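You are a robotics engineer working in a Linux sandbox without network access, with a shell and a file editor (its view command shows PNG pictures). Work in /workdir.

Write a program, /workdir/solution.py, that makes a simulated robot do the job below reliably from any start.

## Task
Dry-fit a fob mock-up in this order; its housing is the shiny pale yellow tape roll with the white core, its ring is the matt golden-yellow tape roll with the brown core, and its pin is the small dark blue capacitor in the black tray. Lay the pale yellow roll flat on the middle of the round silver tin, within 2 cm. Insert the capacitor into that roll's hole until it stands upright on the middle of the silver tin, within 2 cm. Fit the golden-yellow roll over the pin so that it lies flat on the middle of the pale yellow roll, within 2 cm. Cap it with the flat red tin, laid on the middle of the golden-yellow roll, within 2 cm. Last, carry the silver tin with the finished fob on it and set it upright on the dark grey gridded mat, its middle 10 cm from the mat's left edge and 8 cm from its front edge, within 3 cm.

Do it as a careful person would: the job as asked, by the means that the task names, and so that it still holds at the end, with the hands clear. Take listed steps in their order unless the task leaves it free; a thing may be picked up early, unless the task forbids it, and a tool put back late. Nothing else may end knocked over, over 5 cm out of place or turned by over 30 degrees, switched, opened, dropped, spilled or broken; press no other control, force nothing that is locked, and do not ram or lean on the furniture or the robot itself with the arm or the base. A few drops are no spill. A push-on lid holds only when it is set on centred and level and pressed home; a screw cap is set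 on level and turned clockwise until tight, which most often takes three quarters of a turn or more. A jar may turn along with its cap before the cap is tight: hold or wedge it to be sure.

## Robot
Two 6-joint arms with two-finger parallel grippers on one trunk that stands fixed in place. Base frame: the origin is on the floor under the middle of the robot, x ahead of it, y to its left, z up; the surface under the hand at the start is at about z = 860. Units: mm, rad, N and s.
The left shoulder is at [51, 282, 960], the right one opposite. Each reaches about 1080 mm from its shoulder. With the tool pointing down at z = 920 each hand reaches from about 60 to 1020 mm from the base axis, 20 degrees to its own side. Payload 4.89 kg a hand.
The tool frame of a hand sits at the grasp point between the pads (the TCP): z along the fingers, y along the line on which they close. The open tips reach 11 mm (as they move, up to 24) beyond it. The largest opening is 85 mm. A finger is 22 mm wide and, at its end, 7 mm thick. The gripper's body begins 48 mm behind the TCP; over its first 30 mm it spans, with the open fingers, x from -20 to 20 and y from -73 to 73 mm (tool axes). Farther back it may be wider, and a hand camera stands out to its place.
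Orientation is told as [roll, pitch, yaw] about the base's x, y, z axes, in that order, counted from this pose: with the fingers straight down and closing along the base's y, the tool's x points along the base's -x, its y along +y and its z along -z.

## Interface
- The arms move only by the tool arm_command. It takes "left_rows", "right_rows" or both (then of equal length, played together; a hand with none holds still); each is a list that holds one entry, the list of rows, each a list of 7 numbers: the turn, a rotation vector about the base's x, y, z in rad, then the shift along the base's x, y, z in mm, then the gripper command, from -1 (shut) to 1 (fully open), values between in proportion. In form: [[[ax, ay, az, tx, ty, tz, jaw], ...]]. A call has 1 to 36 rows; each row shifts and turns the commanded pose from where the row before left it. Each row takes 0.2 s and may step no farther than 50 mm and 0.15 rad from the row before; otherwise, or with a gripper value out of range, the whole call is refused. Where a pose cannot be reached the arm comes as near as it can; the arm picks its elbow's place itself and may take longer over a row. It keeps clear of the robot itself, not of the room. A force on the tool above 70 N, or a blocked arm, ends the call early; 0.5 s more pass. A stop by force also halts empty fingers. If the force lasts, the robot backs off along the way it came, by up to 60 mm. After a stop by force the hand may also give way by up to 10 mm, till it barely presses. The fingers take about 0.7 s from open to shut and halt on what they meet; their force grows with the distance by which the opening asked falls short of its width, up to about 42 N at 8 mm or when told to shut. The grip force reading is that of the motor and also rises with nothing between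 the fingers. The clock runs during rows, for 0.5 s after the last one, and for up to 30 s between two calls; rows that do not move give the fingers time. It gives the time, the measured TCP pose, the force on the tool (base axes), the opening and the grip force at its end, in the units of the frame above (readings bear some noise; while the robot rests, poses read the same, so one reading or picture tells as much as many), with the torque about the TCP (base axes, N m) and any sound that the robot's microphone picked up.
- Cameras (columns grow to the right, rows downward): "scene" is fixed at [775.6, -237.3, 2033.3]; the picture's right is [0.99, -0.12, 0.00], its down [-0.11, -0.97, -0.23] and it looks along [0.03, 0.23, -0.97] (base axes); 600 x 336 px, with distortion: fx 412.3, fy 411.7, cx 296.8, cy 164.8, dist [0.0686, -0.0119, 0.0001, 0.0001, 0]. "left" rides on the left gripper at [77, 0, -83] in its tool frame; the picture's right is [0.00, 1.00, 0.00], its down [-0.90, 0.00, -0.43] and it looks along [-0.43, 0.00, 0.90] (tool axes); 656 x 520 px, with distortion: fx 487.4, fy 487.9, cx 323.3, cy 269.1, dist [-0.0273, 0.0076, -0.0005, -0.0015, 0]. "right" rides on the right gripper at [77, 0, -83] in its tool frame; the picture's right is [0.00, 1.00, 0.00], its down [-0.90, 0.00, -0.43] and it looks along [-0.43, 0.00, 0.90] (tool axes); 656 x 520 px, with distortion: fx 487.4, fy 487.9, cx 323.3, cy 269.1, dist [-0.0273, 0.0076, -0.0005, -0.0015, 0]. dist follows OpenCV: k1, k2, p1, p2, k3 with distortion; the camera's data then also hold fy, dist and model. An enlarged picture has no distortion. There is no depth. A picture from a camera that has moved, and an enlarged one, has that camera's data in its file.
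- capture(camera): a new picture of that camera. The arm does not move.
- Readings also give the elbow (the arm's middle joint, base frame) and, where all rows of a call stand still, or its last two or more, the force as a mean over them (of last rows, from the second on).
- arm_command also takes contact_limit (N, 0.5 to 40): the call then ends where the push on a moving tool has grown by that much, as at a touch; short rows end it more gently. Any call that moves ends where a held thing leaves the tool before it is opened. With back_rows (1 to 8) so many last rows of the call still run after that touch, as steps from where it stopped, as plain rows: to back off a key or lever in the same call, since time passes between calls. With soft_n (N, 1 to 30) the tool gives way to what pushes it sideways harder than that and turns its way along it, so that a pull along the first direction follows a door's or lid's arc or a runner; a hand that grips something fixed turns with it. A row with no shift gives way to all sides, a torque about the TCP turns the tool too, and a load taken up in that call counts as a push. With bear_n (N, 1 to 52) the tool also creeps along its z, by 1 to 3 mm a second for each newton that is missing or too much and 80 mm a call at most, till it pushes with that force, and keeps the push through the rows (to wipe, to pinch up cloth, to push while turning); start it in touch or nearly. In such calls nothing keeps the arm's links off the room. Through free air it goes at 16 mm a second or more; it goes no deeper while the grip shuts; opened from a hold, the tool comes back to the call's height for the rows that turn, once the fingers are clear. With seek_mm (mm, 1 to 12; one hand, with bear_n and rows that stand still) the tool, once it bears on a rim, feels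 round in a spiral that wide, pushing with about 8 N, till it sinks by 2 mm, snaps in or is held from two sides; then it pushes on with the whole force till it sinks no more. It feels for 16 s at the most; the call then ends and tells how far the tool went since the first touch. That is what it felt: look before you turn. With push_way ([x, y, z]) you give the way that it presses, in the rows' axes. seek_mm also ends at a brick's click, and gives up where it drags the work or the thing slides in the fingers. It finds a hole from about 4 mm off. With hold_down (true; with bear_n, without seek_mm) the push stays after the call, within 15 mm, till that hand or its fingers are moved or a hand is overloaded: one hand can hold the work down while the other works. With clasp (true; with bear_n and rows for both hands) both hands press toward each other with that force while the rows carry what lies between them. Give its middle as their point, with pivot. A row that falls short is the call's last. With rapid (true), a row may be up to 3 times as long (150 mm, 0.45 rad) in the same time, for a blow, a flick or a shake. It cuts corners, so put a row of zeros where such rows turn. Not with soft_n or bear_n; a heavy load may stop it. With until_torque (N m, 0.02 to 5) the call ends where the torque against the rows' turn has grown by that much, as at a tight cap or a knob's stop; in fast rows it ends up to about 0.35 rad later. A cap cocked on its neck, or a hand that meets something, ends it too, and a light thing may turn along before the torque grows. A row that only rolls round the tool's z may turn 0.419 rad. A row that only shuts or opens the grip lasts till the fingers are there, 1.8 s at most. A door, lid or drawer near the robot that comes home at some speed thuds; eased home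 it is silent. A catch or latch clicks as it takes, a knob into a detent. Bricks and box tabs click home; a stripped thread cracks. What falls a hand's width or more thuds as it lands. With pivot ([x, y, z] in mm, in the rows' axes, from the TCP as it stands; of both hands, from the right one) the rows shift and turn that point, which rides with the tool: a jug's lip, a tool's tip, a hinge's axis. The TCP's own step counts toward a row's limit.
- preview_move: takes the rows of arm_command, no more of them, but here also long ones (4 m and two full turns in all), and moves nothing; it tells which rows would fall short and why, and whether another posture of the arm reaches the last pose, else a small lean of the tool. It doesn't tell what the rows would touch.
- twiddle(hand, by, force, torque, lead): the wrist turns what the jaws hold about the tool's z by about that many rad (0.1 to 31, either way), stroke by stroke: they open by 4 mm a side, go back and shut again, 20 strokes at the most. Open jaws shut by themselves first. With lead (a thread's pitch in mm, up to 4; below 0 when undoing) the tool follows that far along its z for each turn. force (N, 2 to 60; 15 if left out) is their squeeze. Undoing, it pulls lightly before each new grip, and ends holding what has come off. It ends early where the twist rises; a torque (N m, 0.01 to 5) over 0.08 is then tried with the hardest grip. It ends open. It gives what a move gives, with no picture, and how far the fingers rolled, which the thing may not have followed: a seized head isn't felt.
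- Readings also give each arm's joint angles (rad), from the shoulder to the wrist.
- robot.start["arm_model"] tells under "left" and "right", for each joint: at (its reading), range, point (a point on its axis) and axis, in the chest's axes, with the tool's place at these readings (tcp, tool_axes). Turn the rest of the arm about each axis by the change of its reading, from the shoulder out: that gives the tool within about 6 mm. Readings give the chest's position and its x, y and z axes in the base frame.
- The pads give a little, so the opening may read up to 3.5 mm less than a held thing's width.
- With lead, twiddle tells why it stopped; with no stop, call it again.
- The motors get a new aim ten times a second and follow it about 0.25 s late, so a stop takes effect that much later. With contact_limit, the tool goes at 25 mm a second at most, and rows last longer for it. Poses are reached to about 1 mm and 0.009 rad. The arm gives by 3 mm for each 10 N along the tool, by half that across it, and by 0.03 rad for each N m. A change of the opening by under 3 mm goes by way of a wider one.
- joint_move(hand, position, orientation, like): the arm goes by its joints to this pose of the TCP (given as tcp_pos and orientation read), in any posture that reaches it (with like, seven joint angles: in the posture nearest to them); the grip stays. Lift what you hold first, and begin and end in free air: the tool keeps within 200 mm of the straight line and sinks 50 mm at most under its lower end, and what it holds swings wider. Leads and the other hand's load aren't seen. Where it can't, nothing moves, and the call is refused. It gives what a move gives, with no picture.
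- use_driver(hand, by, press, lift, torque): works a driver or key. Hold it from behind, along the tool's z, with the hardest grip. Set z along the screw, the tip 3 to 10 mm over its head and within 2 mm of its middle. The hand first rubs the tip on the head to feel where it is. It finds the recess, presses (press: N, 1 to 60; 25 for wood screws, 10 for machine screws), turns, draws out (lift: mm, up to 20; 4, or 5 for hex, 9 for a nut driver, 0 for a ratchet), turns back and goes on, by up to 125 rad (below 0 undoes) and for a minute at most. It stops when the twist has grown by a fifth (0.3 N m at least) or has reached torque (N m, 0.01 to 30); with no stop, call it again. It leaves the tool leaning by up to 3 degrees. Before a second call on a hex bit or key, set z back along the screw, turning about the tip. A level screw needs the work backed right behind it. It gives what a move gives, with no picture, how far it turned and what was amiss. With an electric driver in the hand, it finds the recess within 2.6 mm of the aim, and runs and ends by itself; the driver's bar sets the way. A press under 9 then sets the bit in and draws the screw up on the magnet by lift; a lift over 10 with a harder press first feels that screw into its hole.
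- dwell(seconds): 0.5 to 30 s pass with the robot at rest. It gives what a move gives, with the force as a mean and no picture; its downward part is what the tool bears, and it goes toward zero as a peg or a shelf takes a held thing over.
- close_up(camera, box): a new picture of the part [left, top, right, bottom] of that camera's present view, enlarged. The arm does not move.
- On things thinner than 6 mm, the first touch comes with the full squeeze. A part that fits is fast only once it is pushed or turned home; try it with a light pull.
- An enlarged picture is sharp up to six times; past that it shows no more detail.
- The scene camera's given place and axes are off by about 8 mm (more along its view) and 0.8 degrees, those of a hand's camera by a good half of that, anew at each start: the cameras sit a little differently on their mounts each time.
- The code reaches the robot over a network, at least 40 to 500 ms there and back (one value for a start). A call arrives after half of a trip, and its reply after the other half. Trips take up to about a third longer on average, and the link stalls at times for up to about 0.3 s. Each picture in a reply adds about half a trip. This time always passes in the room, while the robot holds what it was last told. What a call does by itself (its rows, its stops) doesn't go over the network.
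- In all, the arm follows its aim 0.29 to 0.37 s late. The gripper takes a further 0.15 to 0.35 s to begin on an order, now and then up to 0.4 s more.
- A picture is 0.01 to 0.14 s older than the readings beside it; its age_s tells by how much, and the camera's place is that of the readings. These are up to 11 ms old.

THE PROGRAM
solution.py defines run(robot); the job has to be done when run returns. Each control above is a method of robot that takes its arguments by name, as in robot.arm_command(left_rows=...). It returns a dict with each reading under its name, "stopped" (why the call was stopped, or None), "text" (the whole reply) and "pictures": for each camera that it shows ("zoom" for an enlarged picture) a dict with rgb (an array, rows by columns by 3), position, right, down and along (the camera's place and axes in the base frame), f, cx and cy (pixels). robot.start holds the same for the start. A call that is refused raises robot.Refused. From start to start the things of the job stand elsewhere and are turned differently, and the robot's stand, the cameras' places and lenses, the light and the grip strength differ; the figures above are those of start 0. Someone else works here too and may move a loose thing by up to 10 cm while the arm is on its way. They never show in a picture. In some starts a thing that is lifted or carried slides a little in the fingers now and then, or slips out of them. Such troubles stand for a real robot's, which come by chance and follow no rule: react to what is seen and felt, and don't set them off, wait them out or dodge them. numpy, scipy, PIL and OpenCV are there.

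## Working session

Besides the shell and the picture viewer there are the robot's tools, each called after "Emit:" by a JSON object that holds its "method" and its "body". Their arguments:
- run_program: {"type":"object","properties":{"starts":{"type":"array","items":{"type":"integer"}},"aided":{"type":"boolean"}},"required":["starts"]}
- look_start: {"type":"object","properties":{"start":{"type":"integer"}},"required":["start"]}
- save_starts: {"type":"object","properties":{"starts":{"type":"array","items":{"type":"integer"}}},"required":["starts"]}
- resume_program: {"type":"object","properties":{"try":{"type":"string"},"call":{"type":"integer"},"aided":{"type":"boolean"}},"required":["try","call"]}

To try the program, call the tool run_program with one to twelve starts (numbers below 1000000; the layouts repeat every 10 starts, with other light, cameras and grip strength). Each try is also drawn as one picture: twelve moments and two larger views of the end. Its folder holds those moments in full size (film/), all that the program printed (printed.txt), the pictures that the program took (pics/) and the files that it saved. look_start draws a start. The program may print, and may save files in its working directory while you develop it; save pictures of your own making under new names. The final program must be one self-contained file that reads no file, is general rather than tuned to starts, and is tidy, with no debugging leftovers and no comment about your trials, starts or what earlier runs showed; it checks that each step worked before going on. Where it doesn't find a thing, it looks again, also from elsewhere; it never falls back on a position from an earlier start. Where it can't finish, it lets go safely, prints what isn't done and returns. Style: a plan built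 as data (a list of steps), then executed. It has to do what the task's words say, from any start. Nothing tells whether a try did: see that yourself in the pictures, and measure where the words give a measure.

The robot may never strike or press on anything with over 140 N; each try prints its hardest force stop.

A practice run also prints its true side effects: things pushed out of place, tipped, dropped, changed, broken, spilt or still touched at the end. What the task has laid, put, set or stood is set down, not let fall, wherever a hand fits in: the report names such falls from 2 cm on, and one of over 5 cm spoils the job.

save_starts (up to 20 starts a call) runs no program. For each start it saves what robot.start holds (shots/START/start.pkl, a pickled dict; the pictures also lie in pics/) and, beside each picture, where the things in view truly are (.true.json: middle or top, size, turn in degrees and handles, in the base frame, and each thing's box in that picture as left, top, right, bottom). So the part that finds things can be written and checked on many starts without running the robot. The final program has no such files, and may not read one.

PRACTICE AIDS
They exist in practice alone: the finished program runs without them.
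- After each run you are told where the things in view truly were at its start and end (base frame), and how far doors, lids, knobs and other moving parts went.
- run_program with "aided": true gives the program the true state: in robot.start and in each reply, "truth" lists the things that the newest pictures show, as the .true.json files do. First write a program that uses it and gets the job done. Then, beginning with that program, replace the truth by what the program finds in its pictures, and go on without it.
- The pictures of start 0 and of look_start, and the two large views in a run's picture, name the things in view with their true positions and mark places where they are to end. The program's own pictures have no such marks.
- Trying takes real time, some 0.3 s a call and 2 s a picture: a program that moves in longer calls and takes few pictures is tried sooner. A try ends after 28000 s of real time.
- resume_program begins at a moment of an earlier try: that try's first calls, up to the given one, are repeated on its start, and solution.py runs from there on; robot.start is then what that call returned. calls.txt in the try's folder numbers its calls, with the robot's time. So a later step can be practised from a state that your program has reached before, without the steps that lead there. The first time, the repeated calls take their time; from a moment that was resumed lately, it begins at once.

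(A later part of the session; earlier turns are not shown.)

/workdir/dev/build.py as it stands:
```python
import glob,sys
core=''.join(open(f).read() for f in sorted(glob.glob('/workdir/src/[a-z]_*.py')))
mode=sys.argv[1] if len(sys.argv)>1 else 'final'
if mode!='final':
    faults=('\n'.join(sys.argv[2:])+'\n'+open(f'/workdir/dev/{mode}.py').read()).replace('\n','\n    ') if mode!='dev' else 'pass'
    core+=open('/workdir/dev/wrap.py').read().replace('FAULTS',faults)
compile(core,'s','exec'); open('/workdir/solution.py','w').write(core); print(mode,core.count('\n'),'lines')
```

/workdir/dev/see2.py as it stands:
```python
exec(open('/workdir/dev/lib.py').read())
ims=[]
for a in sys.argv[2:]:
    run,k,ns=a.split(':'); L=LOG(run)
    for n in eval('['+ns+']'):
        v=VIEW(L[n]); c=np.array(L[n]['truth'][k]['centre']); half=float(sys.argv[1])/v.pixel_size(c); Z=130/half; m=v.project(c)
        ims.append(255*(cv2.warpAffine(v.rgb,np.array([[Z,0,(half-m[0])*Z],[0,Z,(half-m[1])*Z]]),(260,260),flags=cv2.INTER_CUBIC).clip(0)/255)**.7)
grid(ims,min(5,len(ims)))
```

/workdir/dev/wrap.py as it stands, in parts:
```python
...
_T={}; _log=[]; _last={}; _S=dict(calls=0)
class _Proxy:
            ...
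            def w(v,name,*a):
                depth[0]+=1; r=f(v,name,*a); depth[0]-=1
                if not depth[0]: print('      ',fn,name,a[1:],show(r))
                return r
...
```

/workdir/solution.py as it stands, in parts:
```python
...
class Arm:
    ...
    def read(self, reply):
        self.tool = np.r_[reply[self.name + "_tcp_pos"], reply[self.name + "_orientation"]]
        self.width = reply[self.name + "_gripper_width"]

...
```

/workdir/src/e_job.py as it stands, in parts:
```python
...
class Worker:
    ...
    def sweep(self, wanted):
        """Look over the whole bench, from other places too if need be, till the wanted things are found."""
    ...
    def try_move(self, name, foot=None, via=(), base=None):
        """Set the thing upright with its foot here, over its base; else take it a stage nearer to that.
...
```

View /workdir/runs/028_start60/film.png

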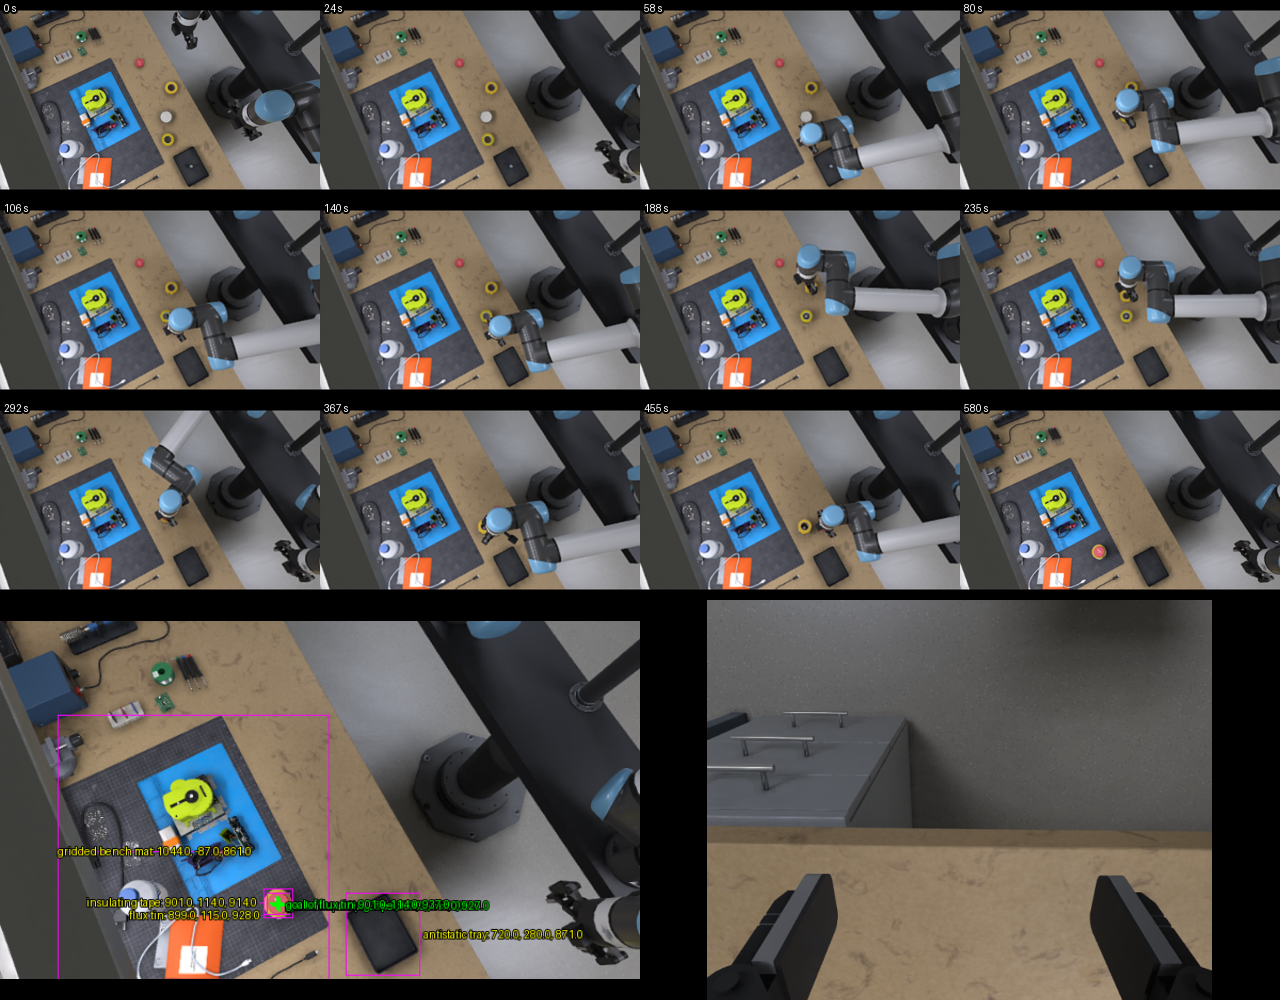

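```bash
cd /workdir && python3 dev/see2.py 42 028s59:gold:18,19,20,0,2 028s59:gold:25,26,27,22,23
```

```text
(no output)
```

View /tmp/m.png

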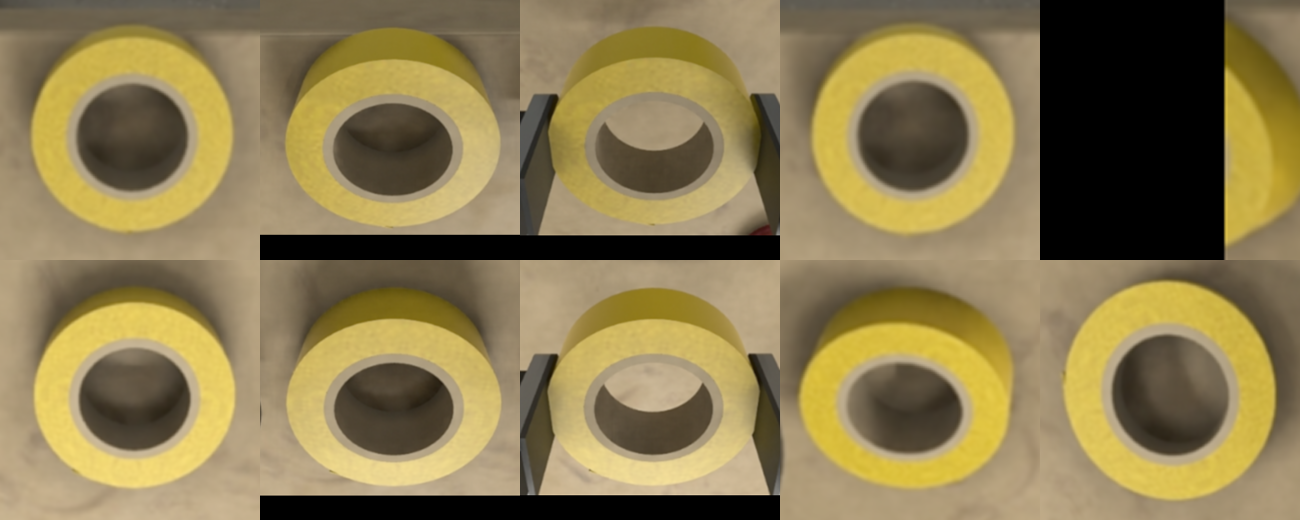

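```bash
cd /workdir && python3 dev/build.py final && python3 - <<'E'
import ast,re,collections
s=open('solution.py').read(); t=ast.parse(s)
names=collections.Counter(re.findall(r'[A-Za-z_]\w*',s))
for n in ast.walk(t):
    if isinstance(n,(ast.FunctionDef,ast.ClassDef)) and names[n.name]<2: print('unused def',n.name)
    if isinstance(n,ast.FunctionDef):
        st={x.id for x in ast.walk(n) if isinstance(x,ast.Name) and isinstance(x.ctx,ast.Store)}|{a.arg for a in n.args.args}
        ld={x.id for x in ast.walk(n) if isinstance(x,ast.Name) and isinstance(x.ctx,ast.Load)}
        for u in st-ld-{'_','self'}: print('unused',n.name,u)
at=collections.defaultdict(set)
for n in ast.walk(t):
    if isinstance(n,ast.Attribute): at[n.attr].add(type(n.ctx).__name__)
print([a for a,c in at.items() if c=={'Store'}])
for n in t.body:
    if isinstance(n,ast.Assign):
        for x in ast.walk(n.targets[0]):
            if isinstance(x,ast.Name) and names[x.id]<2: print('unused const',x.id)
print(max(map(len,s.split('\n'))))
E
grep -n -i -E "truth|open\(|pickle|trial|start [0-9]|debug" solution.py; cp solution.py keep/solution_029.py
```

```text
final 1430 lines
unused def run
[]
120
261:    def misfit(trial):
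263:            view.remount(trial)
450:    def misfit(trial):
451:        turn = Rotation.from_rotvec(trial[3:] @ tilts / radius).as_matrix()
452:        return [e.misfit(pose.middle + trial[:3], turn) for e in edges]
```

Emit:
{"method": "run_program", "body": {"starts": [61,62,63,64,65,66,67,68,69,70]}}

```text
start 61: the program ran to its end; ended at 259 s after 143 calls; force stops 0; side effects: none; picture: runs/029_start61/film.png
truly, at the start (base frame, mm): heat tape roll middle [565.0, -156.0, 870.0], turned -150.0 degrees; alcohol pad tin middle [673.0, 64.0, 871.0], turned 13.0 degrees; capacitor middle [670.0, 280.0, 879.0], turned -90.0 degrees; insulating tape middle [549.0, -54.0, 869.0], turned -105.0 degrees; flux tin middle [650.0, -290.0, 864.0], turned -90.0 degrees; gridded bench mat middle [994.0, -87.0, 861.0], turned -90.0 degrees; flux tin lid middle [650.0, -290.0, 867.0], turned -90.0 degrees; antistatic tray middle [670.0, 280.0, 871.0], turned -90.0 degrees
truly, at the end (base frame, mm): heat tape roll middle [851.0, 112.0, 895.0], turned -130.0 degrees; alcohol pad tin middle [851.0, 112.0, 873.0], turned 33.0 degrees; insulating tape middle [850.0, 113.0, 914.0], turned -85.0 degrees; flux tin middle [850.0, 113.0, 928.0], turned -70.0 degrees; gridded bench mat middle [994.0, -87.0, 861.0], turned -90.0 degrees; antistatic tray middle [670.0, 280.0, 871.0], turned -90.0 degrees; cleaning cloth middle [619.0, 618.0, 861.0], its own corners [[532.0, 693.0, 861.0], [544.0, 536.0, 861.0], [700.0, 545.0, 861.0], [689.0, 702.0, 861.0]], 100% lying open; antistatic brush middle [790.0, 470.0, 868.0], turned 0.0 degrees; fine screwdriver middle [771.0, -526.0, 865.0], turned 92.0 degrees
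truly, parts that move: disc hub turns from 0 (shut) to 360 (open) degrees: -0 at the start, -0 to -0 on the way, -0 at the end; reset lever turns from 0 (shut) to 22 (open) degrees: -0 at the start, -0 to -0 on the way, -0 at the end; fan rotor turns from 0 (shut) to 360 (open) degrees: 0 at the start, 0 to 0 on the way, 0 at the end; voltage dial turns from 0 (shut) to 240 (open) degrees: 0 at the start, 0 to 0 on the way, 0 at the end; fan push switch slides from 0 (shut) to 3 (open) mm: -0 at the start, -0 to -0 on the way, -0 at the end
Step: lay the pale yellow roll on the silver tin
Step: stand the capacitor in that roll's hole
Step: fit the golden-yellow roll over the pin
Step: cap the fob with the red tin
Step: carry the silver tin to the mat
All steps are done.

start 62: the program ran to its end; ended at 242 s after 144 calls; force stops 0; side effects: none; picture: runs/029_start62/film.png
truly, at the start (base frame, mm): heat tape roll middle [727.0, -10.0, 870.0], turned 179.0 degrees; alcohol pad tin middle [720.0, 83.0, 871.0], turned -140.0 degrees; capacitor middle [770.0, 280.0, 879.0], turned -90.0 degrees; insulating tape middle [707.0, -210.0, 869.0], turned -22.0 degrees; flux tin middle [750.0, -290.0, 864.0], turned -90.0 degrees; gridded bench mat middle [1094.0, -87.0, 861.0], turned -90.0 degrees; antistatic tray middle [770.0, 280.0, 871.0], turned -90.0 degrees; supply lead plug middle [938.0, 250.0, 863.0], turned -90.0 degrees; flux tin lid middle [750.0, -290.0, 867.0], turned -90.0 degrees; antistatic brush middle [890.0, 470.0, 868.0], turned 0.0 degrees; supply lead middle [1016.0, 349.0, 863.0]
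truly, at the end (base frame, mm): heat tape roll middle [950.0, 115.0, 895.0], turned 178.0 degrees; alcohol pad tin middle [950.0, 113.0, 873.0], turned -141.0 degrees; insulating tape middle [951.0, 113.0, 914.0], turned -22.0 degrees; flux tin middle [949.0, 113.0, 928.0], turned -91.0 degrees; gridded bench mat middle [1094.0, -87.0, 861.0], turned -90.0 degrees; antistatic tray middle [770.0, 280.0, 871.0], turned -90.0 degrees
truly, parts that move: disc hub turns from 0 (shut) to 360 (open) degrees: -0 at the start, -0 to -0 on the way, -0 at the end; fan rotor turns from 0 (shut) to 360 (open) degrees: 0 at the start, 0 to 0 on the way, 0 at the end; voltage dial turns from 0 (shut) to 240 (open) degrees: 0 at the start, 0 to 0 on the way, 0 at the end; reset lever turns from 0 (shut) to 22 (open) degrees: -0 at the start, -0 to -0 on the way, -0 at the end; fan push switch slides from 0 (shut) to 3 (open) mm: -0 at the start, -0 to -0 on the way, -0 at the end
Step: lay the pale yellow roll on the silver tin
Step: stand the capacitor in that roll's hole
Step: fit the golden-yellow roll over the pin
Step: cap the fob with the red tin
Step: carry the silver tin to the mat
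All steps are done.

start 63: the program ran to its end; ended at 300 s after 143 calls; force stops 0; side effects: none; picture: runs/029_start63/film.png
truly, at the start (base frame, mm): heat tape roll middle [592.0, 90.0, 870.0], turned 63.0 degrees; alcohol pad tin middle [726.0, -16.0, 871.0], turned 90.0 degrees; capacitor middle [720.0, 230.0, 879.0], turned -90.0 degrees; insulating tape middle [697.0, -438.0, 869.0], turned 117.0 degrees; flux tin middle [700.0, -340.0, 864.0], turned -90.0 degrees; gridded bench mat middle [1044.0, -137.0, 861.0], turned -90.0 degrees; antistatic tray middle [720.0, 230.0, 871.0], turned -90.0 degrees; flux tin lid middle [700.0, -340.0, 867.0], turned -90.0 degrees; supply lead plug middle [888.0, 200.0, 863.0], turned -90.0 degrees
truly, at the end (base frame, mm): heat tape roll middle [901.0, 62.0, 895.0], turned 88.0 degrees; alcohol pad tin middle [901.0, 62.0, 873.0], turned 115.0 degrees; insulating tape middle [903.0, 62.0, 914.0], turned 142.0 degrees; flux tin middle [902.0, 63.0, 928.0], turned -65.0 degrees; gridded bench mat middle [1044.0, -137.0, 861.0], turned -90.0 degrees; cleaning cloth middle [668.0, 568.0, 861.0], its own corners [[582.0, 643.0, 861.0], [594.0, 486.0, 861.0], [750.0, 495.0, 861.0], [739.0, 652.0, 861.0]], 100% lying open; antistatic tray middle [720.0, 230.0, 871.0], turned -90.0 degrees
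truly, parts that move: reset lever turns from 0 (shut) to 22 (open) degrees: -0 at the start, -0 to -0 on the way, -0 at the end; fan push switch slides from 0 (shut) to 3 (open) mm: -0 at the start, -0 to -0 on the way, -0 at the end; fan rotor turns from 0 (shut) to 360 (open) degrees: 0 at the start, 0 to 0 on the way, 0 at the end
Step: lay the pale yellow roll on the silver tin
Step: stand the capacitor in that roll's hole
Step: fit the golden-yellow roll over the pin
Step: cap the fob with the red tin
Step: carry the silver tin to the mat
All steps are done.

start 64: the program ran to its end; ended at 281 s after 173 calls; force stops 0; side effects: none; picture: runs/029_start64/film.png
truly, at the start (base frame, mm): heat tape roll middle [732.0, -265.0, 870.0], turned 156.0 degrees; alcohol pad tin middle [724.0, 29.0, 871.0], turned 129.0 degrees; capacitor middle [720.0, 230.0, 879.0], turned -90.0 degrees; insulating tape middle [608.0, -140.0, 869.0], turned 16.0 degrees; flux tin middle [700.0, -340.0, 864.0], turned -90.0 degrees; gridded bench mat middle [1044.0, -137.0, 861.0], turned -90.0 degrees; flux tin lid middle [700.0, -340.0, 867.0], turned -90.0 degrees; antistatic tray middle [720.0, 230.0, 871.0], turned -90.0 degrees
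truly, at the end (base frame, mm): heat tape roll middle [902.0, 62.0, 895.0], turned -178.0 degrees; alcohol pad tin middle [901.0, 62.0, 873.0], turned 162.0 degrees; insulating tape middle [899.0, 61.0, 914.0], turned 48.0 degrees; flux tin middle [899.0, 60.0, 928.0], turned -57.0 degrees; gridded bench mat middle [1044.0, -137.0, 861.0], turned -90.0 degrees; cleaning cloth middle [668.0, 568.0, 861.0], its own corners [[582.0, 643.0, 861.0], [594.0, 486.0, 861.0], [750.0, 495.0, 861.0], [739.0, 652.0, 861.0]], 100% lying open; antistatic tray middle [720.0, 230.0, 871.0], turned -90.0 degrees
truly, parts that move: disc hub turns from 0 (shut) to 360 (open) degrees: -0 at the start, -0 to -0 on the way, -0 at the end; reset lever turns from 0 (shut) to 22 (open) degrees: -0 at the start, -0 to -0 on the way, -0 at the end; fan rotor turns from 0 (shut) to 360 (open) degrees: 0 at the start, 0 to 0 on the way, 0 at the end; voltage dial turns from 0 (shut) to 240 (open) degrees: 0 at the start, 0 to 0 on the way, 0 at the end; fan push switch slides from 0 (shut) to 3 (open) mm: -0 at the start, -0 to -0 on the way, -0 at the end
Step: lay the pale yellow roll on the silver tin
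Trouble: the pale yellow roll has slipped out of the fingers
Step: lay the pale yellow roll on the silver tin
Step: stand the capacitor in that roll's hole
Step: fit the golden-yellow roll over the pin
Step: cap the fob with the red tin
Step: carry the silver tin to the mat
All steps are done.

start 65: the program ran to its end; ended at 359 s after 176 calls; force stops 0; side effects: none; picture: runs/029_start65/film.png
truly, at the start (base frame, mm): heat tape roll middle [543.0, -35.0, 870.0], turned -180.0 degrees; alcohol pad tin middle [649.0, 109.0, 871.0], turned -119.0 degrees; capacitor middle [670.0, 330.0, 879.0], turned -90.0 degrees; insulating tape middle [645.0, -364.0, 869.0], turned 56.0 degrees; flux tin middle [650.0, -240.0, 864.0], turned -90.0 degrees; gridded bench mat middle [994.0, -37.0, 861.0], turned -90.0 degrees; flux tin lid middle [650.0, -240.0, 867.0], turned -90.0 degrees; antistatic tray middle [670.0, 330.0, 871.0], turned -90.0 degrees; supply lead plug middle [838.0, 300.0, 863.0], turned -90.0 degrees; reset lever middle [870.0, 28.0, 894.0], turned to -0.0 degrees (shut 0.0, open 22.0); card loader board middle [890.0, -163.0, 882.0], turned -88.0 degrees; four-port controller board middle [876.0, -24.0, 882.0], turned -90.0 degrees
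truly, at the end (base frame, mm): heat tape roll middle [852.0, 162.0, 895.0], turned -150.0 degrees; alcohol pad tin middle [851.0, 163.0, 873.0], turned -89.0 degrees; insulating tape middle [851.0, 162.0, 914.0], turned 85.0 degrees; flux tin middle [851.0, 162.0, 928.0], turned -60.0 degrees; gridded bench mat middle [994.0, -37.0, 861.0], turned -90.0 degrees; antistatic tray middle [670.0, 330.0, 871.0], turned -90.0 degrees; cleaning cloth middle [619.0, 668.0, 861.0], its own corners [[532.0, 743.0, 861.0], [544.0, 586.0, 861.0], [700.0, 595.0, 861.0], [689.0, 752.0, 861.0]], 100% lying open; fine screwdriver middle [771.0, -476.0, 865.0], turned 92.0 degrees; fine screwdriver middle [788.0, -480.0, 865.0], turned 90.0 degrees; antistatic brush middle [790.0, 520.0, 868.0], turned 0.0 degrees
truly, parts that move: reset lever turns from 0 (shut) to 22 (open) degrees: -0 at the start, -0 to -0 on the way, -0 at the end; disc hub turns from 0 (shut) to 360 (open) degrees: -0 at the start, -0 to -0 on the way, -0 at the end; fan push switch slides from 0 (shut) to 3 (open) mm: -0 at the start, -0 to -0 on the way, -0 at the end; fan rotor turns from 0 (shut) to 360 (open) degrees: 0 at the start, 0 to 0 on the way, 0 at the end
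Step: lay the pale yellow roll on the silver tin
Step: stand the capacitor in that roll's hole
Step: fit the golden-yellow roll over the pin
Trouble: the right arm was stopped: stopped in row 24 (right hand): the force on the tool changed by as much as was asked; the commanded pose now lies on the row's line, as far along as the tool got
Step: fit the golden-yellow roll over the pin
Step: cap the fob with the red tin
Trouble: the red tin has slipped out of the fingers
Step: cap the fob with the red tin
Step: carry the silver tin to the mat
All steps are done.

start 66: the program ran to its end; ended at 261 s after 148 calls; force stops 0; side effects: none; picture: runs/029_start66/film.png
truly, at the start (base frame, mm): heat tape roll middle [773.0, -190.0, 870.0], turned -74.0 degrees; alcohol pad tin middle [715.0, 77.0, 871.0], turned -136.0 degrees; capacitor middle [720.0, 280.0, 879.0], turned -90.0 degrees; insulating tape middle [584.0, -204.0, 869.0], turned -128.0 degrees; flux tin middle [700.0, -290.0, 864.0], turned -90.0 degrees; gridded bench mat middle [1044.0, -87.0, 861.0], turned -90.0 degrees; antistatic tray middle [720.0, 280.0, 871.0], turned -90.0 degrees; flux tin lid middle [700.0, -290.0, 867.0], turned -90.0 degrees; supply lead plug middle [888.0, 250.0, 863.0], turned -90.0 degrees
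truly, at the end (base frame, mm): heat tape roll middle [902.0, 113.0, 895.0], turned -38.0 degrees; alcohol pad tin middle [902.0, 114.0, 873.0], turned -101.0 degrees; insulating tape middle [899.0, 116.0, 914.0], turned -94.0 degrees; flux tin middle [899.0, 115.0, 928.0], turned -55.0 degrees; gridded bench mat middle [1044.0, -87.0, 861.0], turned -90.0 degrees; antistatic tray middle [720.0, 280.0, 871.0], turned -90.0 degrees
truly, parts that move: disc hub turns from 0 (shut) to 360 (open) degrees: -0 at the start, -0 to -0 on the way, -0 at the end; reset lever turns from 0 (shut) to 22 (open) degrees: -0 at the start, -0 to -0 on the way, -0 at the end; fan push switch slides from 0 (shut) to 3 (open) mm: -0 at the start, -0 to -0 on the way, -0 at the end; fan rotor turns from 0 (shut) to 360 (open) degrees: 0 at the start, 0 to 0 on the way, 0 at the end
Step: lay the pale yellow roll on the silver tin
Step: stand the capacitor in that roll's hole
Step: fit the golden-yellow roll over the pin
Step: cap the fob with the red tin
Step: carry the silver tin to the mat
All steps are done.

start 67: the program ran to its end; ended at 296 s after 156 calls; force stops 0; side effects: none; picture: runs/029_start67/film.png
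truly, at the start (base frame, mm): heat tape roll middle [661.0, -10.0, 870.0], turned 63.0 degrees; alcohol pad tin middle [774.0, -107.0, 871.0], turned 55.0 degrees; capacitor middle [770.0, 230.0, 879.0], turned -90.0 degrees; insulating tape middle [628.0, -211.0, 869.0], turned -74.0 degrees; flux tin middle [750.0, -340.0, 864.0], turned -90.0 degrees; gridded bench mat middle [1094.0, -137.0, 861.0], turned -90.0 degrees; flux tin lid middle [750.0, -340.0, 867.0], turned -90.0 degrees; antistatic tray middle [770.0, 230.0, 871.0], turned -90.0 degrees
truly, at the end (base frame, mm): heat tape roll middle [950.0, 61.0, 895.0], turned 77.0 degrees; alcohol pad tin middle [951.0, 62.0, 873.0], turned 68.0 degrees; insulating tape middle [951.0, 59.0, 914.0], turned -61.0 degrees; flux tin middle [950.0, 59.0, 928.0], turned -77.0 degrees; gridded bench mat middle [1094.0, -137.0, 861.0], turned -90.0 degrees; cleaning cloth middle [718.0, 568.0, 861.0], its own corners [[632.0, 643.0, 861.0], [644.0, 486.0, 861.0], [800.0, 495.0, 861.0], [789.0, 652.0, 861.0]], 100% lying open; antistatic tray middle [770.0, 230.0, 871.0], turned -90.0 degrees
truly, parts that move: disc hub turns from 0 (shut) to 360 (open) degrees: -0 at the start, -0 to -0 on the way, -0 at the end; fan rotor turns from 0 (shut) to 360 (open) degrees: 0 at the start, 0 to 0 on the way, 0 at the end; voltage dial turns from 0 (shut) to 240 (open) degrees: 0 at the start, 0 to 0 on the way, 0 at the end; reset lever turns from 0 (shut) to 22 (open) degrees: -0 at the start, -0 to -0 on the way, -0 at the end; fan push switch slides from 0 (shut) to 3 (open) mm: -0 at the start, -0 to -0 on the way, -0 at the end
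Step: lay the pale yellow roll on the silver tin
Step: stand the capacitor in that roll's hole
Step: fit the golden-yellow roll over the pin
Step: cap the fob with the red tin
Step: carry the silver tin to the mat
All steps are done.

start 68: the program ran to its end; ended at 264 s after 153 calls; force stops 0; side effects: none; picture: runs/029_start68/film.png
truly, at the start (base frame, mm): heat tape roll middle [562.0, -305.0, 870.0], turned -14.0 degrees; alcohol pad tin middle [647.0, -102.0, 871.0], turned 109.0 degrees; capacitor middle [670.0, 230.0, 879.0], turned -90.0 degrees; insulating tape middle [662.0, -441.0, 869.0], turned -103.0 degrees; flux tin middle [650.0, -340.0, 864.0], turned -90.0 degrees; gridded bench mat middle [994.0, -137.0, 861.0], turned -90.0 degrees; flux tin lid middle [650.0, -340.0, 867.0], turned -90.0 degrees; antistatic tray middle [670.0, 230.0, 871.0], turned -90.0 degrees; fine screwdriver middle [771.0, -576.0, 865.0], turned 92.0 degrees; fine screwdriver middle [788.0, -580.0, 865.0], turned 90.0 degrees; supply lead plug middle [838.0, 200.0, 863.0], turned -90.0 degrees; fine screwdriver middle [805.0, -584.0, 865.0], turned 88.0 degrees; reset lever middle [870.0, -72.0, 894.0], turned to -0.0 degrees (shut 0.0, open 22.0); solder reel middle [842.0, -605.0, 873.0], turned -90.0 degrees; green test board middle [885.0, -535.0, 865.0], turned -86.0 degrees; four-port controller board middle [876.0, -124.0, 882.0], turned -90.0 degrees
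truly, at the end (base frame, mm): heat tape roll middle [850.0, 65.0, 895.0], turned -10.0 degrees; alcohol pad tin middle [851.0, 66.0, 873.0], turned 114.0 degrees; insulating tape middle [851.0, 65.0, 914.0], turned -98.0 degrees; flux tin middle [852.0, 65.0, 928.0], turned -85.0 degrees; gridded bench mat middle [994.0, -137.0, 861.0], turned -90.0 degrees; antistatic tray middle [670.0, 230.0, 871.0], turned -90.0 degrees
truly, parts that move: reset lever turns from 0 (shut) to 22 (open) degrees: -0 at the start, -0 to -0 on the way, -0 at the end; disc hub turns from 0 (shut) to 360 (open) degrees: -0 at the start, -0 to -0 on the way, -0 at the end; fan push switch slides from 0 (shut) to 3 (open) mm: -0 at the start, -0 to -0 on the way, -0 at the end; fan rotor turns from 0 (shut) to 360 (open) degrees: 0 at the start, 0 to 0 on the way, 0 at the end
Step: lay the pale yellow roll on the silver tin
Step: stand the capacitor in that roll's hole
Step: fit the golden-yellow roll over the pin
Step: cap the fob with the red tin
Step: carry the silver tin to the mat
All steps are done.

start 69: the program ran to its end; ended at 315 s after 148 calls; force stops 0; side effects: none; picture: runs/029_start69/film.png
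truly, at the start (base frame, mm): heat tape roll middle [674.0, -194.0, 870.0], turned -107.0 degrees; alcohol pad tin middle [680.0, 31.0, 871.0], turned -5.0 degrees; capacitor middle [720.0, 230.0, 879.0], turned -90.0 degrees; insulating tape middle [580.0, -408.0, 869.0], turned 89.0 degrees; flux tin middle [700.0, -340.0, 864.0], turned -90.0 degrees; gridded bench mat middle [1044.0, -137.0, 861.0], turned -90.0 degrees; flux tin lid middle [700.0, -340.0, 867.0], turned -90.0 degrees; antistatic tray middle [720.0, 230.0, 871.0], turned -90.0 degrees
truly, at the end (base frame, mm): heat tape roll middle [901.0, 67.0, 895.0], turned -107.0 degrees; alcohol pad tin middle [902.0, 63.0, 873.0], turned -5.0 degrees; insulating tape middle [903.0, 64.0, 914.0], turned 89.0 degrees; flux tin middle [903.0, 65.0, 928.0], turned -89.0 degrees; gridded bench mat middle [1044.0, -137.0, 861.0], turned -90.0 degrees; cleaning cloth middle [668.0, 568.0, 861.0], its own corners [[582.0, 643.0, 861.0], [593.0, 486.0, 861.0], [750.0, 495.0, 861.0], [739.0, 652.0, 861.0]], 100% lying open; antistatic tray middle [720.0, 230.0, 871.0], turned -90.0 degrees
truly, parts that move: disc hub turns from 0 (shut) to 360 (open) degrees: -0 at the start, -0 to -0 on the way, -0 at the end; reset lever turns from 0 (shut) to 22 (open) degrees: -0 at the start, -0 to -0 on the way, -0 at the end; fan rotor turns from 0 (shut) to 360 (open) degrees: 0 at the start, 0 to 0 on the way, 0 at the end; voltage dial turns from 0 (shut) to 240 (open) degrees: 0 at the start, 0 to 0 on the way, 0 at the end; fan push switch slides from 0 (shut) to 3 (open) mm: -0 at the start, -0 to -0 on the way, -0 at the end
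Step: lay the pale yellow roll on the silver tin
Step: stand the capacitor in that roll's hole
Step: fit the golden-yellow roll over the pin
Step: cap the fob with the red tin
Step: carry the silver tin to the mat
All steps are done.

start 70: the program ran to its end; ended at 249 s after 148 calls; force stops 0; side effects: none; picture: runs/029_start70/film.png
truly, at the start (base frame, mm): heat tape roll middle [757.0, 125.0, 870.0], turned -82.0 degrees; alcohol pad tin middle [713.0, 26.0, 871.0], turned -83.0 degrees; capacitor middle [720.0, 280.0, 879.0], turned -90.0 degrees; insulating tape middle [620.0, -93.0, 869.0], turned 167.0 degrees; flux tin middle [700.0, -290.0, 864.0], turned -90.0 degrees; gridded bench mat middle [1044.0, -87.0, 861.0], turned -90.0 degrees; flux tin lid middle [700.0, -290.0, 867.0], turned -90.0 degrees; antistatic tray middle [720.0, 280.0, 871.0], turned -90.0 degrees
truly, at the end (base frame, mm): heat tape roll middle [903.0, 115.0, 895.0], turned -82.0 degrees; alcohol pad tin middle [902.0, 114.0, 873.0], turned -83.0 degrees; insulating tape middle [903.0, 113.0, 914.0], turned 166.0 degrees; flux tin middle [903.0, 113.0, 928.0], turned -90.0 degrees; gridded bench mat middle [1044.0, -87.0, 861.0], turned -90.0 degrees; antistatic tray middle [720.0, 280.0, 871.0], turned -90.0 degrees; cleaning cloth middle [669.0, 618.0, 861.0], its own corners [[582.0, 693.0, 861.0], [594.0, 536.0, 861.0], [750.0, 545.0, 861.0], [739.0, 702.0, 861.0]], 100% lying open
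truly, parts that move: disc hub turns from 0 (shut) to 360 (open) degrees: -0 at the start, -0 to -0 on the way, -0 at the end; reset lever turns from 0 (shut) to 22 (open) degrees: -0 at the start, -0 to -0 on the way, -0 at the end; fan rotor turns from 0 (shut) to 360 (open) degrees: 0 at the start, 0 to 0 on the way, 0 at the end; voltage dial turns from 0 (shut) to 240 (open) degrees: 0 at the start, 0 to 0 on the way, 0 at the end; fan push switch slides from 0 (shut) to 3 (open) mm: -0 at the start, -0 to -0 on the way, -0 at the end
Step: lay the pale yellow roll on the silver tin
Step: stand the capacitor in that roll's hole
Step: fit the golden-yellow roll over the pin
Step: cap the fob with the red tin
Step: carry the silver tin to the mat
All steps are done.
```

```bash
cd /workdir && ls runs/029_start65 runs/029_start65/pics | head -40; cut -c1-170 runs/029_start65/calls.txt | sed -n 48,125p
```

```text
runs/029_start65:
calls.txt
film
film.png
pics
printed.txt
solution.py

runs/029_start65/pics:
000_left.json
000_left.png
000_right.json
000_right.png
000_scene.json
000_scene.png
004_right.json
004_right.png
006_right.json
006_right.png
009_right.json
009_right.png
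011_right.json
011_right.png
015_left.json
015_left.png
018_left.json
018_left.png
020_left.json
020_left.png
023_left.json
023_left.png
027_left.json
027_left.png
030_left.json
030_left.png
035_left.json
035_left.png
037_left.json
037_left.png
045_left.json
48 101.2 s arm_command
49 102.8 s arm_command
50 104.9 s arm_command
51 105.3 s preview_move
52 108.0 s arm_command
53 108.4 s capture
54 109.8 s preview_move
55 113.3 s arm_command
56 116.0 s arm_command
57 116.3 s capture
58 122.3 s arm_command
59 123.6 s arm_command
60 126.0 s arm_command
61 126.5 s preview_move
62 129.9 s arm_command
63 130.3 s capture
64 130.9 s preview_move
65 136.2 s arm_command
66 136.6 s capture
67 137.2 s preview_move
68 140.7 s arm_command
69 141.1 s capture
70 147.7 s preview_move
71 149.8 s arm_command
72 150.2 s capture
73 155.4 s arm_command
74 155.8 s capture
75 158.8 s arm_command
76 160.2 s arm_command
77 161.9 s arm_command
78 162.2 s capture
79 168.7 s arm_command
80 169.1 s capture
81 173.0 s arm_command
82 174.9 s arm_command
83 176.9 s arm_command
84 177.3 s preview_move
85 179.0 s arm_command
86 179.4 s capture
87 180.6 s preview_move
88 184.3 s arm_command
89 184.7 s capture
90 188.7 s arm_command
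91 190.0 s arm_command
92 190.3 s capture
93 192.4 s arm_command
94 195.1 s arm_command
95 195.5 s capture
96 197.3 s arm_command
97 199.4 s arm_command
98 199.8 s preview_move
99 203.2 s arm_command
100 203.6 s capture
101 204.2 s preview_move
102 209.5 s arm_command
103 209.9 s capture
104 210.5 s preview_move
105 214.0 s arm_command
106 214.4 s capture
107 219.3 s preview_move
108 221.6 s arm_command
109 221.9 s capture
110 228.6 s arm_command
111 229.8 s arm_command
112 230.2 s capture
113 233.0 s arm_command
114 234.7 s arm_command
115 235.1 s capture
116 240.1 s arm_command
117 240.5 s capture
118 244.0 s arm_command
119 245.7 s arm_command
120 247.7 s arm_command
121 248.1 s preview_move
122 249.8 s arm_command
123 250.2 s capture
124 250.8 s preview_move
125 255.1 s arm_command
```

```bash
cd /workdir && cat > dev/pics.py <<'E'
import sys,glob,cv2,numpy as np
ims=[]
for a in sys.argv[2:]:
    r,ns=a.split(':')
    for n in ns.split(','):
        f=glob.glob(f"/workdir/runs/{r.replace('s','_start')}/pics/{int(n):03d}_*.png")[0]
        im=cv2.resize(cv2.imread(f),(328,260),interpolation=cv2.INTER_AREA); cv2.putText(im,f'{r}:{n}',(4,16),0,.55,(255,255,255),2); ims.append(im)
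c=int(sys.argv[1]); ims+=[0*ims[0]]*(-len(ims)%c)
cv2.imwrite('/tmp/m.png',np.vstack([np.hstack(ims[i:i+c]) for i in range(0,len(ims),c)]))
E
python3 dev/pics.py 4 029s65:57,63,66,69,72,74,95,100
```

```text
Traceback (most recent call last):
  File "/workdir/dev/pics.py", line 6, in <module>
    f=glob.glob(f"/workdir/runs/{r.replace('s','_start')}/pics/{int(n):03d}_*.png")[0]
      ~~~~~~~~~~~~~~~~~~~~~~~~~~~~~~~~~~~~~~~~~~~~~~~~~~~~~~~~~~~~~~~~~~~~~~~~~~~~~^^^
IndexError: list index out of range
```

View /tmp/m.png

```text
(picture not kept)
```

```bash
cd /workdir && cat > dev/pics.py <<'E'
import sys,glob,cv2,numpy as np
ims=[]
for a in sys.argv[2:]:
    r,ns=a.split(':'); d=f"/workdir/runs/{r.replace('s','_start')}"
    calls=[int(l.split()[0]) for l in open(d+'/calls.txt') if 'capture' in l]
    files=[f for f in sorted(glob.glob(d+'/pics/*.png')) if '/000_' not in f]; assert len(files)==len(calls),(len(files),len(calls))
    for n in ns.split(','):
        f=files[calls.index(int(n))]
        im=cv2.resize(cv2.imread(f),(328,260),interpolation=cv2.INTER_AREA); cv2.putText(im,f'{r}:{n}',(4,16),0,.55,(255,255,255),2); ims.append(im)
c=int(sys.argv[1]); ims+=[0*ims[0]]*(-len(ims)%c)
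cv2.imwrite('/tmp/m.png',np.vstack([np.hstack(ims[i:i+c]) for i in range(0,len(ims),c)]))
E
python3 dev/pics.py 4 029s65:57,63,66,69,72,74,95,100 && echo ok
```

```text
ok
```

View /tmp/m.png

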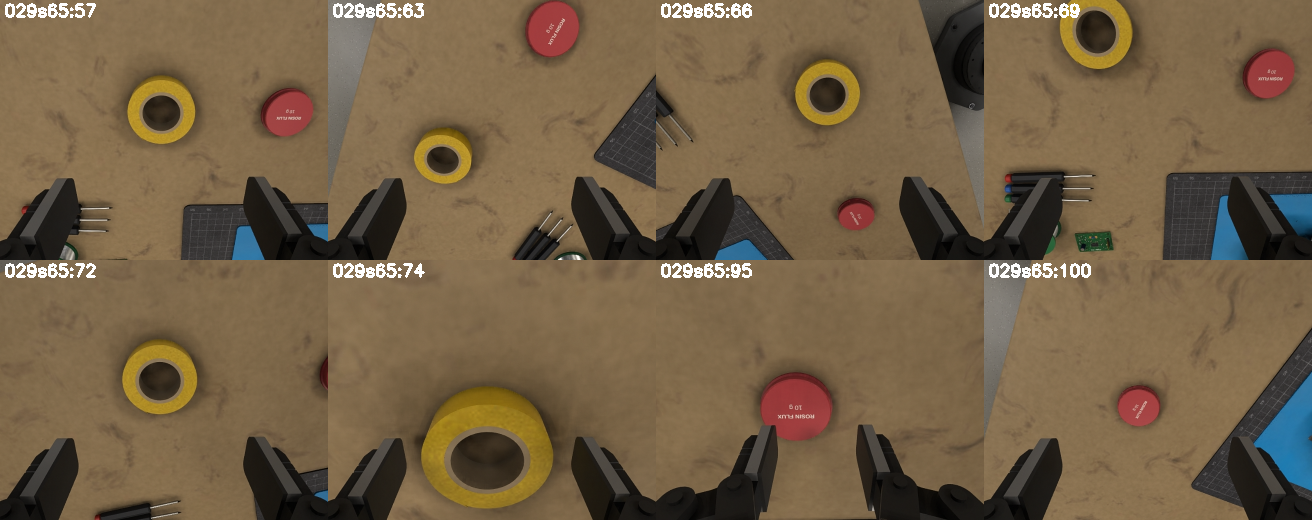

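```bash
cd /workdir && cat > dev/uncap.py <<'E'
def ex(w):
    w.sweep(['red','gold'])
    w.try_move('red')
    print('PIN',*[(k,_T[k]['centre'],_T[k]['tilt']) for k in ('pin','silver')],'tilts',[_T[k]['tilt'] for k in ('pale','gold')])
g['execute']=ex; g['undone']=lambda b: []
E
python3 dev/build.py uncap; for s in 61 62 63 64 65 66 67 68 69 70; do echo $s $(tail -1 runs/029_start$s/calls.txt); done
```

```text
uncap 1495 lines
61 143 258.6 s arm_command
62 144 242.1 s arm_command
63 143 299.5 s arm_command
64 173 280.8 s arm_command
65 176 358.6 s arm_command
66 148 261.0 s arm_command
67 156 296.3 s arm_command
68 153 263.9 s arm_command
69 148 314.7 s arm_command
70 148 249.0 s arm_command
```

Emit:
{"method": "resume_program", "body": {"try": "runs/029_start61", "call": 143, "aided": true}}

```text
start 61: the program ran to its end; ended at 397 s after 64 calls; force stops 0; side effects: none; picture: runs/030_start61/film.png
truly, at the start (base frame, mm): heat tape roll middle [565.0, -156.0, 870.0], turned -150.0 degrees; alcohol pad tin middle [673.0, 64.0, 871.0], turned 13.0 degrees; capacitor middle [670.0, 280.0, 879.0], turned -90.0 degrees; insulating tape middle [549.0, -54.0, 869.0], turned -105.0 degrees; flux tin middle [650.0, -290.0, 864.0], turned -90.0 degrees; gridded bench mat middle [994.0, -87.0, 861.0], turned -90.0 degrees; flux tin lid middle [650.0, -290.0, 867.0], turned -90.0 degrees; antistatic tray middle [670.0, 280.0, 871.0], turned -90.0 degrees
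truly, at the end (base frame, mm): heat tape roll middle [851.0, 112.0, 895.0], turned -130.0 degrees; alcohol pad tin middle [851.0, 112.0, 873.0], turned 33.0 degrees; capacitor middle [849.0, 114.0, 900.0], turned -70.0 degrees; insulating tape middle [850.0, 113.0, 914.0], turned -85.0 degrees; gridded bench mat middle [994.0, -87.0, 861.0], turned -90.0 degrees; antistatic tray middle [670.0, 280.0, 871.0], turned -90.0 degrees; cleaning cloth middle [619.0, 618.0, 861.0], its own corners [[532.0, 693.0, 861.0], [544.0, 536.0, 861.0], [700.0, 545.0, 861.0], [689.0, 702.0, 861.0]], 100% lying open; antistatic brush middle [790.0, 470.0, 868.0], turned 0.0 degrees; fine screwdriver middle [771.0, -526.0, 865.0], turned 92.0 degrees
truly, parts that move: disc hub turns from 0 (shut) to 360 (open) degrees: -0 at the start, -0 to -0 on the way, -0 at the end; fan push switch slides from 0 (shut) to 3 (open) mm: -0 at the start, -0 to -0 on the way, -0 at the end; voltage dial turns from 0 (shut) to 240 (open) degrees: 0 at the start, 0 to 0 on the way, 0 at the end; fan rotor turns from 0 (shut) to 360 (open) degrees: 0 at the start, 0 to 0 on the way, 0 at the end; reset lever turns from 0 (shut) to 22 (open) degrees: -0 at the start, -0 to -0 on the way, -0 at the end; lens sled slides from 0 (shut) to 11 (open) mm: 0 at the start, 0 to 0 on the way, 0 at the end; bench supply power switch turns from -12 (shut) to 12 (open) degrees: -12 at the start, -12 to -12 on the way, -12 at the end
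PIN ('pin', [849.0, 114.0, 900.0], 0) ('silver', [851.0, 112.0, 873.0], 0) tilts [0, 0]
All steps are done.
```

Emit:
{"method": "resume_program", "body": {"try": "runs/029_start62", "call": 144, "aided": true}}

```text
start 62: the program ran to its end; ended at 356 s after 53 calls; force stops 0; side effects: none; picture: runs/031_start62/film.png
truly, at the start (base frame, mm): heat tape roll middle [727.0, -10.0, 870.0], turned 179.0 degrees; alcohol pad tin middle [720.0, 83.0, 871.0], turned -140.0 degrees; capacitor middle [770.0, 280.0, 879.0], turned -90.0 degrees; insulating tape middle [707.0, -210.0, 869.0], turned -22.0 degrees; flux tin middle [750.0, -290.0, 864.0], turned -90.0 degrees; gridded bench mat middle [1094.0, -87.0, 861.0], turned -90.0 degrees; antistatic tray middle [770.0, 280.0, 871.0], turned -90.0 degrees; supply lead plug middle [938.0, 250.0, 863.0], turned -90.0 degrees; flux tin lid middle [750.0, -290.0, 867.0], turned -90.0 degrees; antistatic brush middle [890.0, 470.0, 868.0], turned 0.0 degrees; supply lead middle [1016.0, 349.0, 863.0]
truly, at the end (base frame, mm): insulating tape middle [951.0, 113.0, 914.0], turned -22.0 degrees; gridded bench mat middle [1094.0, -87.0, 861.0], turned -90.0 degrees; antistatic tray middle [770.0, 280.0, 871.0], turned -90.0 degrees; flux tin lid middle [949.0, 113.0, 931.0], turned -91.0 degrees; four-port controller board middle [976.0, -74.0, 882.0], turned -90.0 degrees; supply lead plug middle [938.0, 250.0, 863.0], turned -90.0 degrees; printed fan bracket middle [1050.0, -51.0, 890.0], turned -94.0 degrees; card loader board middle [990.0, -213.0, 882.0], turned -88.0 degrees; fan rotor middle [1064.0, -62.0, 893.0], turned to 0.0 degrees (shut 0.0, open 360.0)
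truly, parts that move: disc hub turns from 0 (shut) to 360 (open) degrees: -0 at the start, -0 to -0 on the way, -0 at the end; fan rotor turns from 0 (shut) to 360 (open) degrees: 0 at the start, 0 to 0 on the way, 0 at the end; voltage dial turns from 0 (shut) to 240 (open) degrees: 0 at the start, 0 to 0 on the way, 0 at the end; lens sled slides from 0 (shut) to 11 (open) mm: 0 at the start, 0 to 0 on the way, 0 at the end; reset lever turns from 0 (shut) to 22 (open) degrees: -0 at the start, -0 to -0 on the way, -0 at the end; fan push switch slides from 0 (shut) to 3 (open) mm: -0 at the start, -0 to -0 on the way, -0 at the end
CRASH Traceback (most recent call last):
KeyError: 'red'
```

Emit:
{"method": "resume_program", "body": {"try": "runs/029_start63", "call": 143, "aided": true}}

```text
start 63: the program ran to its end; ended at 458 s after 63 calls; force stops 0; side effects: none; picture: runs/032_start63/film.png
truly, at the start (base frame, mm): heat tape roll middle [592.0, 90.0, 870.0], turned 63.0 degrees; alcohol pad tin middle [726.0, -16.0, 871.0], turned 90.0 degrees; capacitor middle [720.0, 230.0, 879.0], turned -90.0 degrees; insulating tape middle [697.0, -438.0, 869.0], turned 117.0 degrees; flux tin middle [700.0, -340.0, 864.0], turned -90.0 degrees; gridded bench mat middle [1044.0, -137.0, 861.0], turned -90.0 degrees; antistatic tray middle [720.0, 230.0, 871.0], turned -90.0 degrees; flux tin lid middle [700.0, -340.0, 867.0], turned -90.0 degrees; supply lead plug middle [888.0, 200.0, 863.0], turned -90.0 degrees
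truly, at the end (base frame, mm): heat tape roll middle [901.0, 62.0, 895.0], turned 88.0 degrees; alcohol pad tin middle [901.0, 62.0, 873.0], turned 115.0 degrees; capacitor middle [901.0, 63.0, 900.0], turned -66.0 degrees; insulating tape middle [903.0, 62.0, 914.0], turned 142.0 degrees; flux tin middle [754.0, 35.0, 864.0], turned -65.0 degrees; gridded bench mat middle [1044.0, -137.0, 861.0], turned -90.0 degrees; cleaning cloth middle [668.0, 568.0, 861.0], its own corners [[582.0, 643.0, 861.0], [594.0, 486.0, 861.0], [750.0, 495.0, 861.0], [739.0, 652.0, 861.0]], 100% lying open; antistatic tray middle [720.0, 230.0, 871.0], turned -90.0 degrees
truly, parts that move: reset lever turns from 0 (shut) to 22 (open) degrees: -0 at the start, -0 to -0 on the way, -0 at the end; disc hub turns from 0 (shut) to 360 (open) degrees: -0 at the start, -0 to -0 on the way, -0 at the end; lens sled slides from 0 (shut) to 11 (open) mm: 0 at the start, 0 to 0 on the way, 0 at the end; fan push switch slides from 0 (shut) to 3 (open) mm: -0 at the start, -0 to -0 on the way, -0 at the end; fan rotor turns from 0 (shut) to 360 (open) degrees: 0 at the start, 0 to 0 on the way, 0 at the end
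PIN ('pin', [901.0, 63.0, 900.0], 0) ('silver', [901.0, 62.0, 873.0], 0) tilts [0, 0]
All steps are done.
```

Emit:
{"method": "resume_program", "body": {"try": "runs/029_start64", "call": 173, "aided": true}}

```text
start 64: the program ran to its end; ended at 410 s after 63 calls; force stops 0; side effects: none; picture: runs/033_start64/film.png
truly, at the start (base frame, mm): heat tape roll middle [732.0, -265.0, 870.0], turned 156.0 degrees; alcohol pad tin middle [724.0, 29.0, 871.0], turned 129.0 degrees; capacitor middle [720.0, 230.0, 879.0], turned -90.0 degrees; insulating tape middle [608.0, -140.0, 869.0], turned 16.0 degrees; flux tin middle [700.0, -340.0, 864.0], turned -90.0 degrees; gridded bench mat middle [1044.0, -137.0, 861.0], turned -90.0 degrees; flux tin lid middle [700.0, -340.0, 867.0], turned -90.0 degrees; antistatic tray middle [720.0, 230.0, 871.0], turned -90.0 degrees
truly, at the end (base frame, mm): heat tape roll middle [902.0, 62.0, 895.0], turned -178.0 degrees; alcohol pad tin middle [901.0, 62.0, 873.0], turned 162.0 degrees; capacitor middle [901.0, 60.0, 900.0], turned -57.0 degrees; insulating tape middle [899.0, 61.0, 914.0], turned 48.0 degrees; flux tin middle [755.0, 34.0, 864.0], turned -57.0 degrees; gridded bench mat middle [1044.0, -137.0, 861.0], turned -90.0 degrees; cleaning cloth middle [668.0, 568.0, 861.0], its own corners [[582.0, 643.0, 861.0], [594.0, 486.0, 861.0], [750.0, 495.0, 861.0], [739.0, 652.0, 861.0]], 100% lying open; antistatic tray middle [720.0, 230.0, 871.0], turned -90.0 degrees
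truly, parts that move: disc hub turns from 0 (shut) to 360 (open) degrees: -0 at the start, -0 to -0 on the way, -0 at the end; fan rotor turns from 0 (shut) to 360 (open) degrees: 0 at the start, 0 to 0 on the way, 0 at the end; voltage dial turns from 0 (shut) to 240 (open) degrees: 0 at the start, 0 to 0 on the way, 0 at the end; reset lever turns from 0 (shut) to 22 (open) degrees: -0 at the start, -0 to -0 on the way, -0 at the end; lens sled slides from 0 (shut) to 11 (open) mm: 0 at the start, 0 to 0 on the way, 0 at the end; fan push switch slides from 0 (shut) to 3 (open) mm: -0 at the start, -0 to -0 on the way, -0 at the end
PIN ('pin', [901.0, 60.0, 900.0], 0) ('silver', [901.0, 62.0, 873.0], 0) tilts [0, 0]
All steps are done.
```

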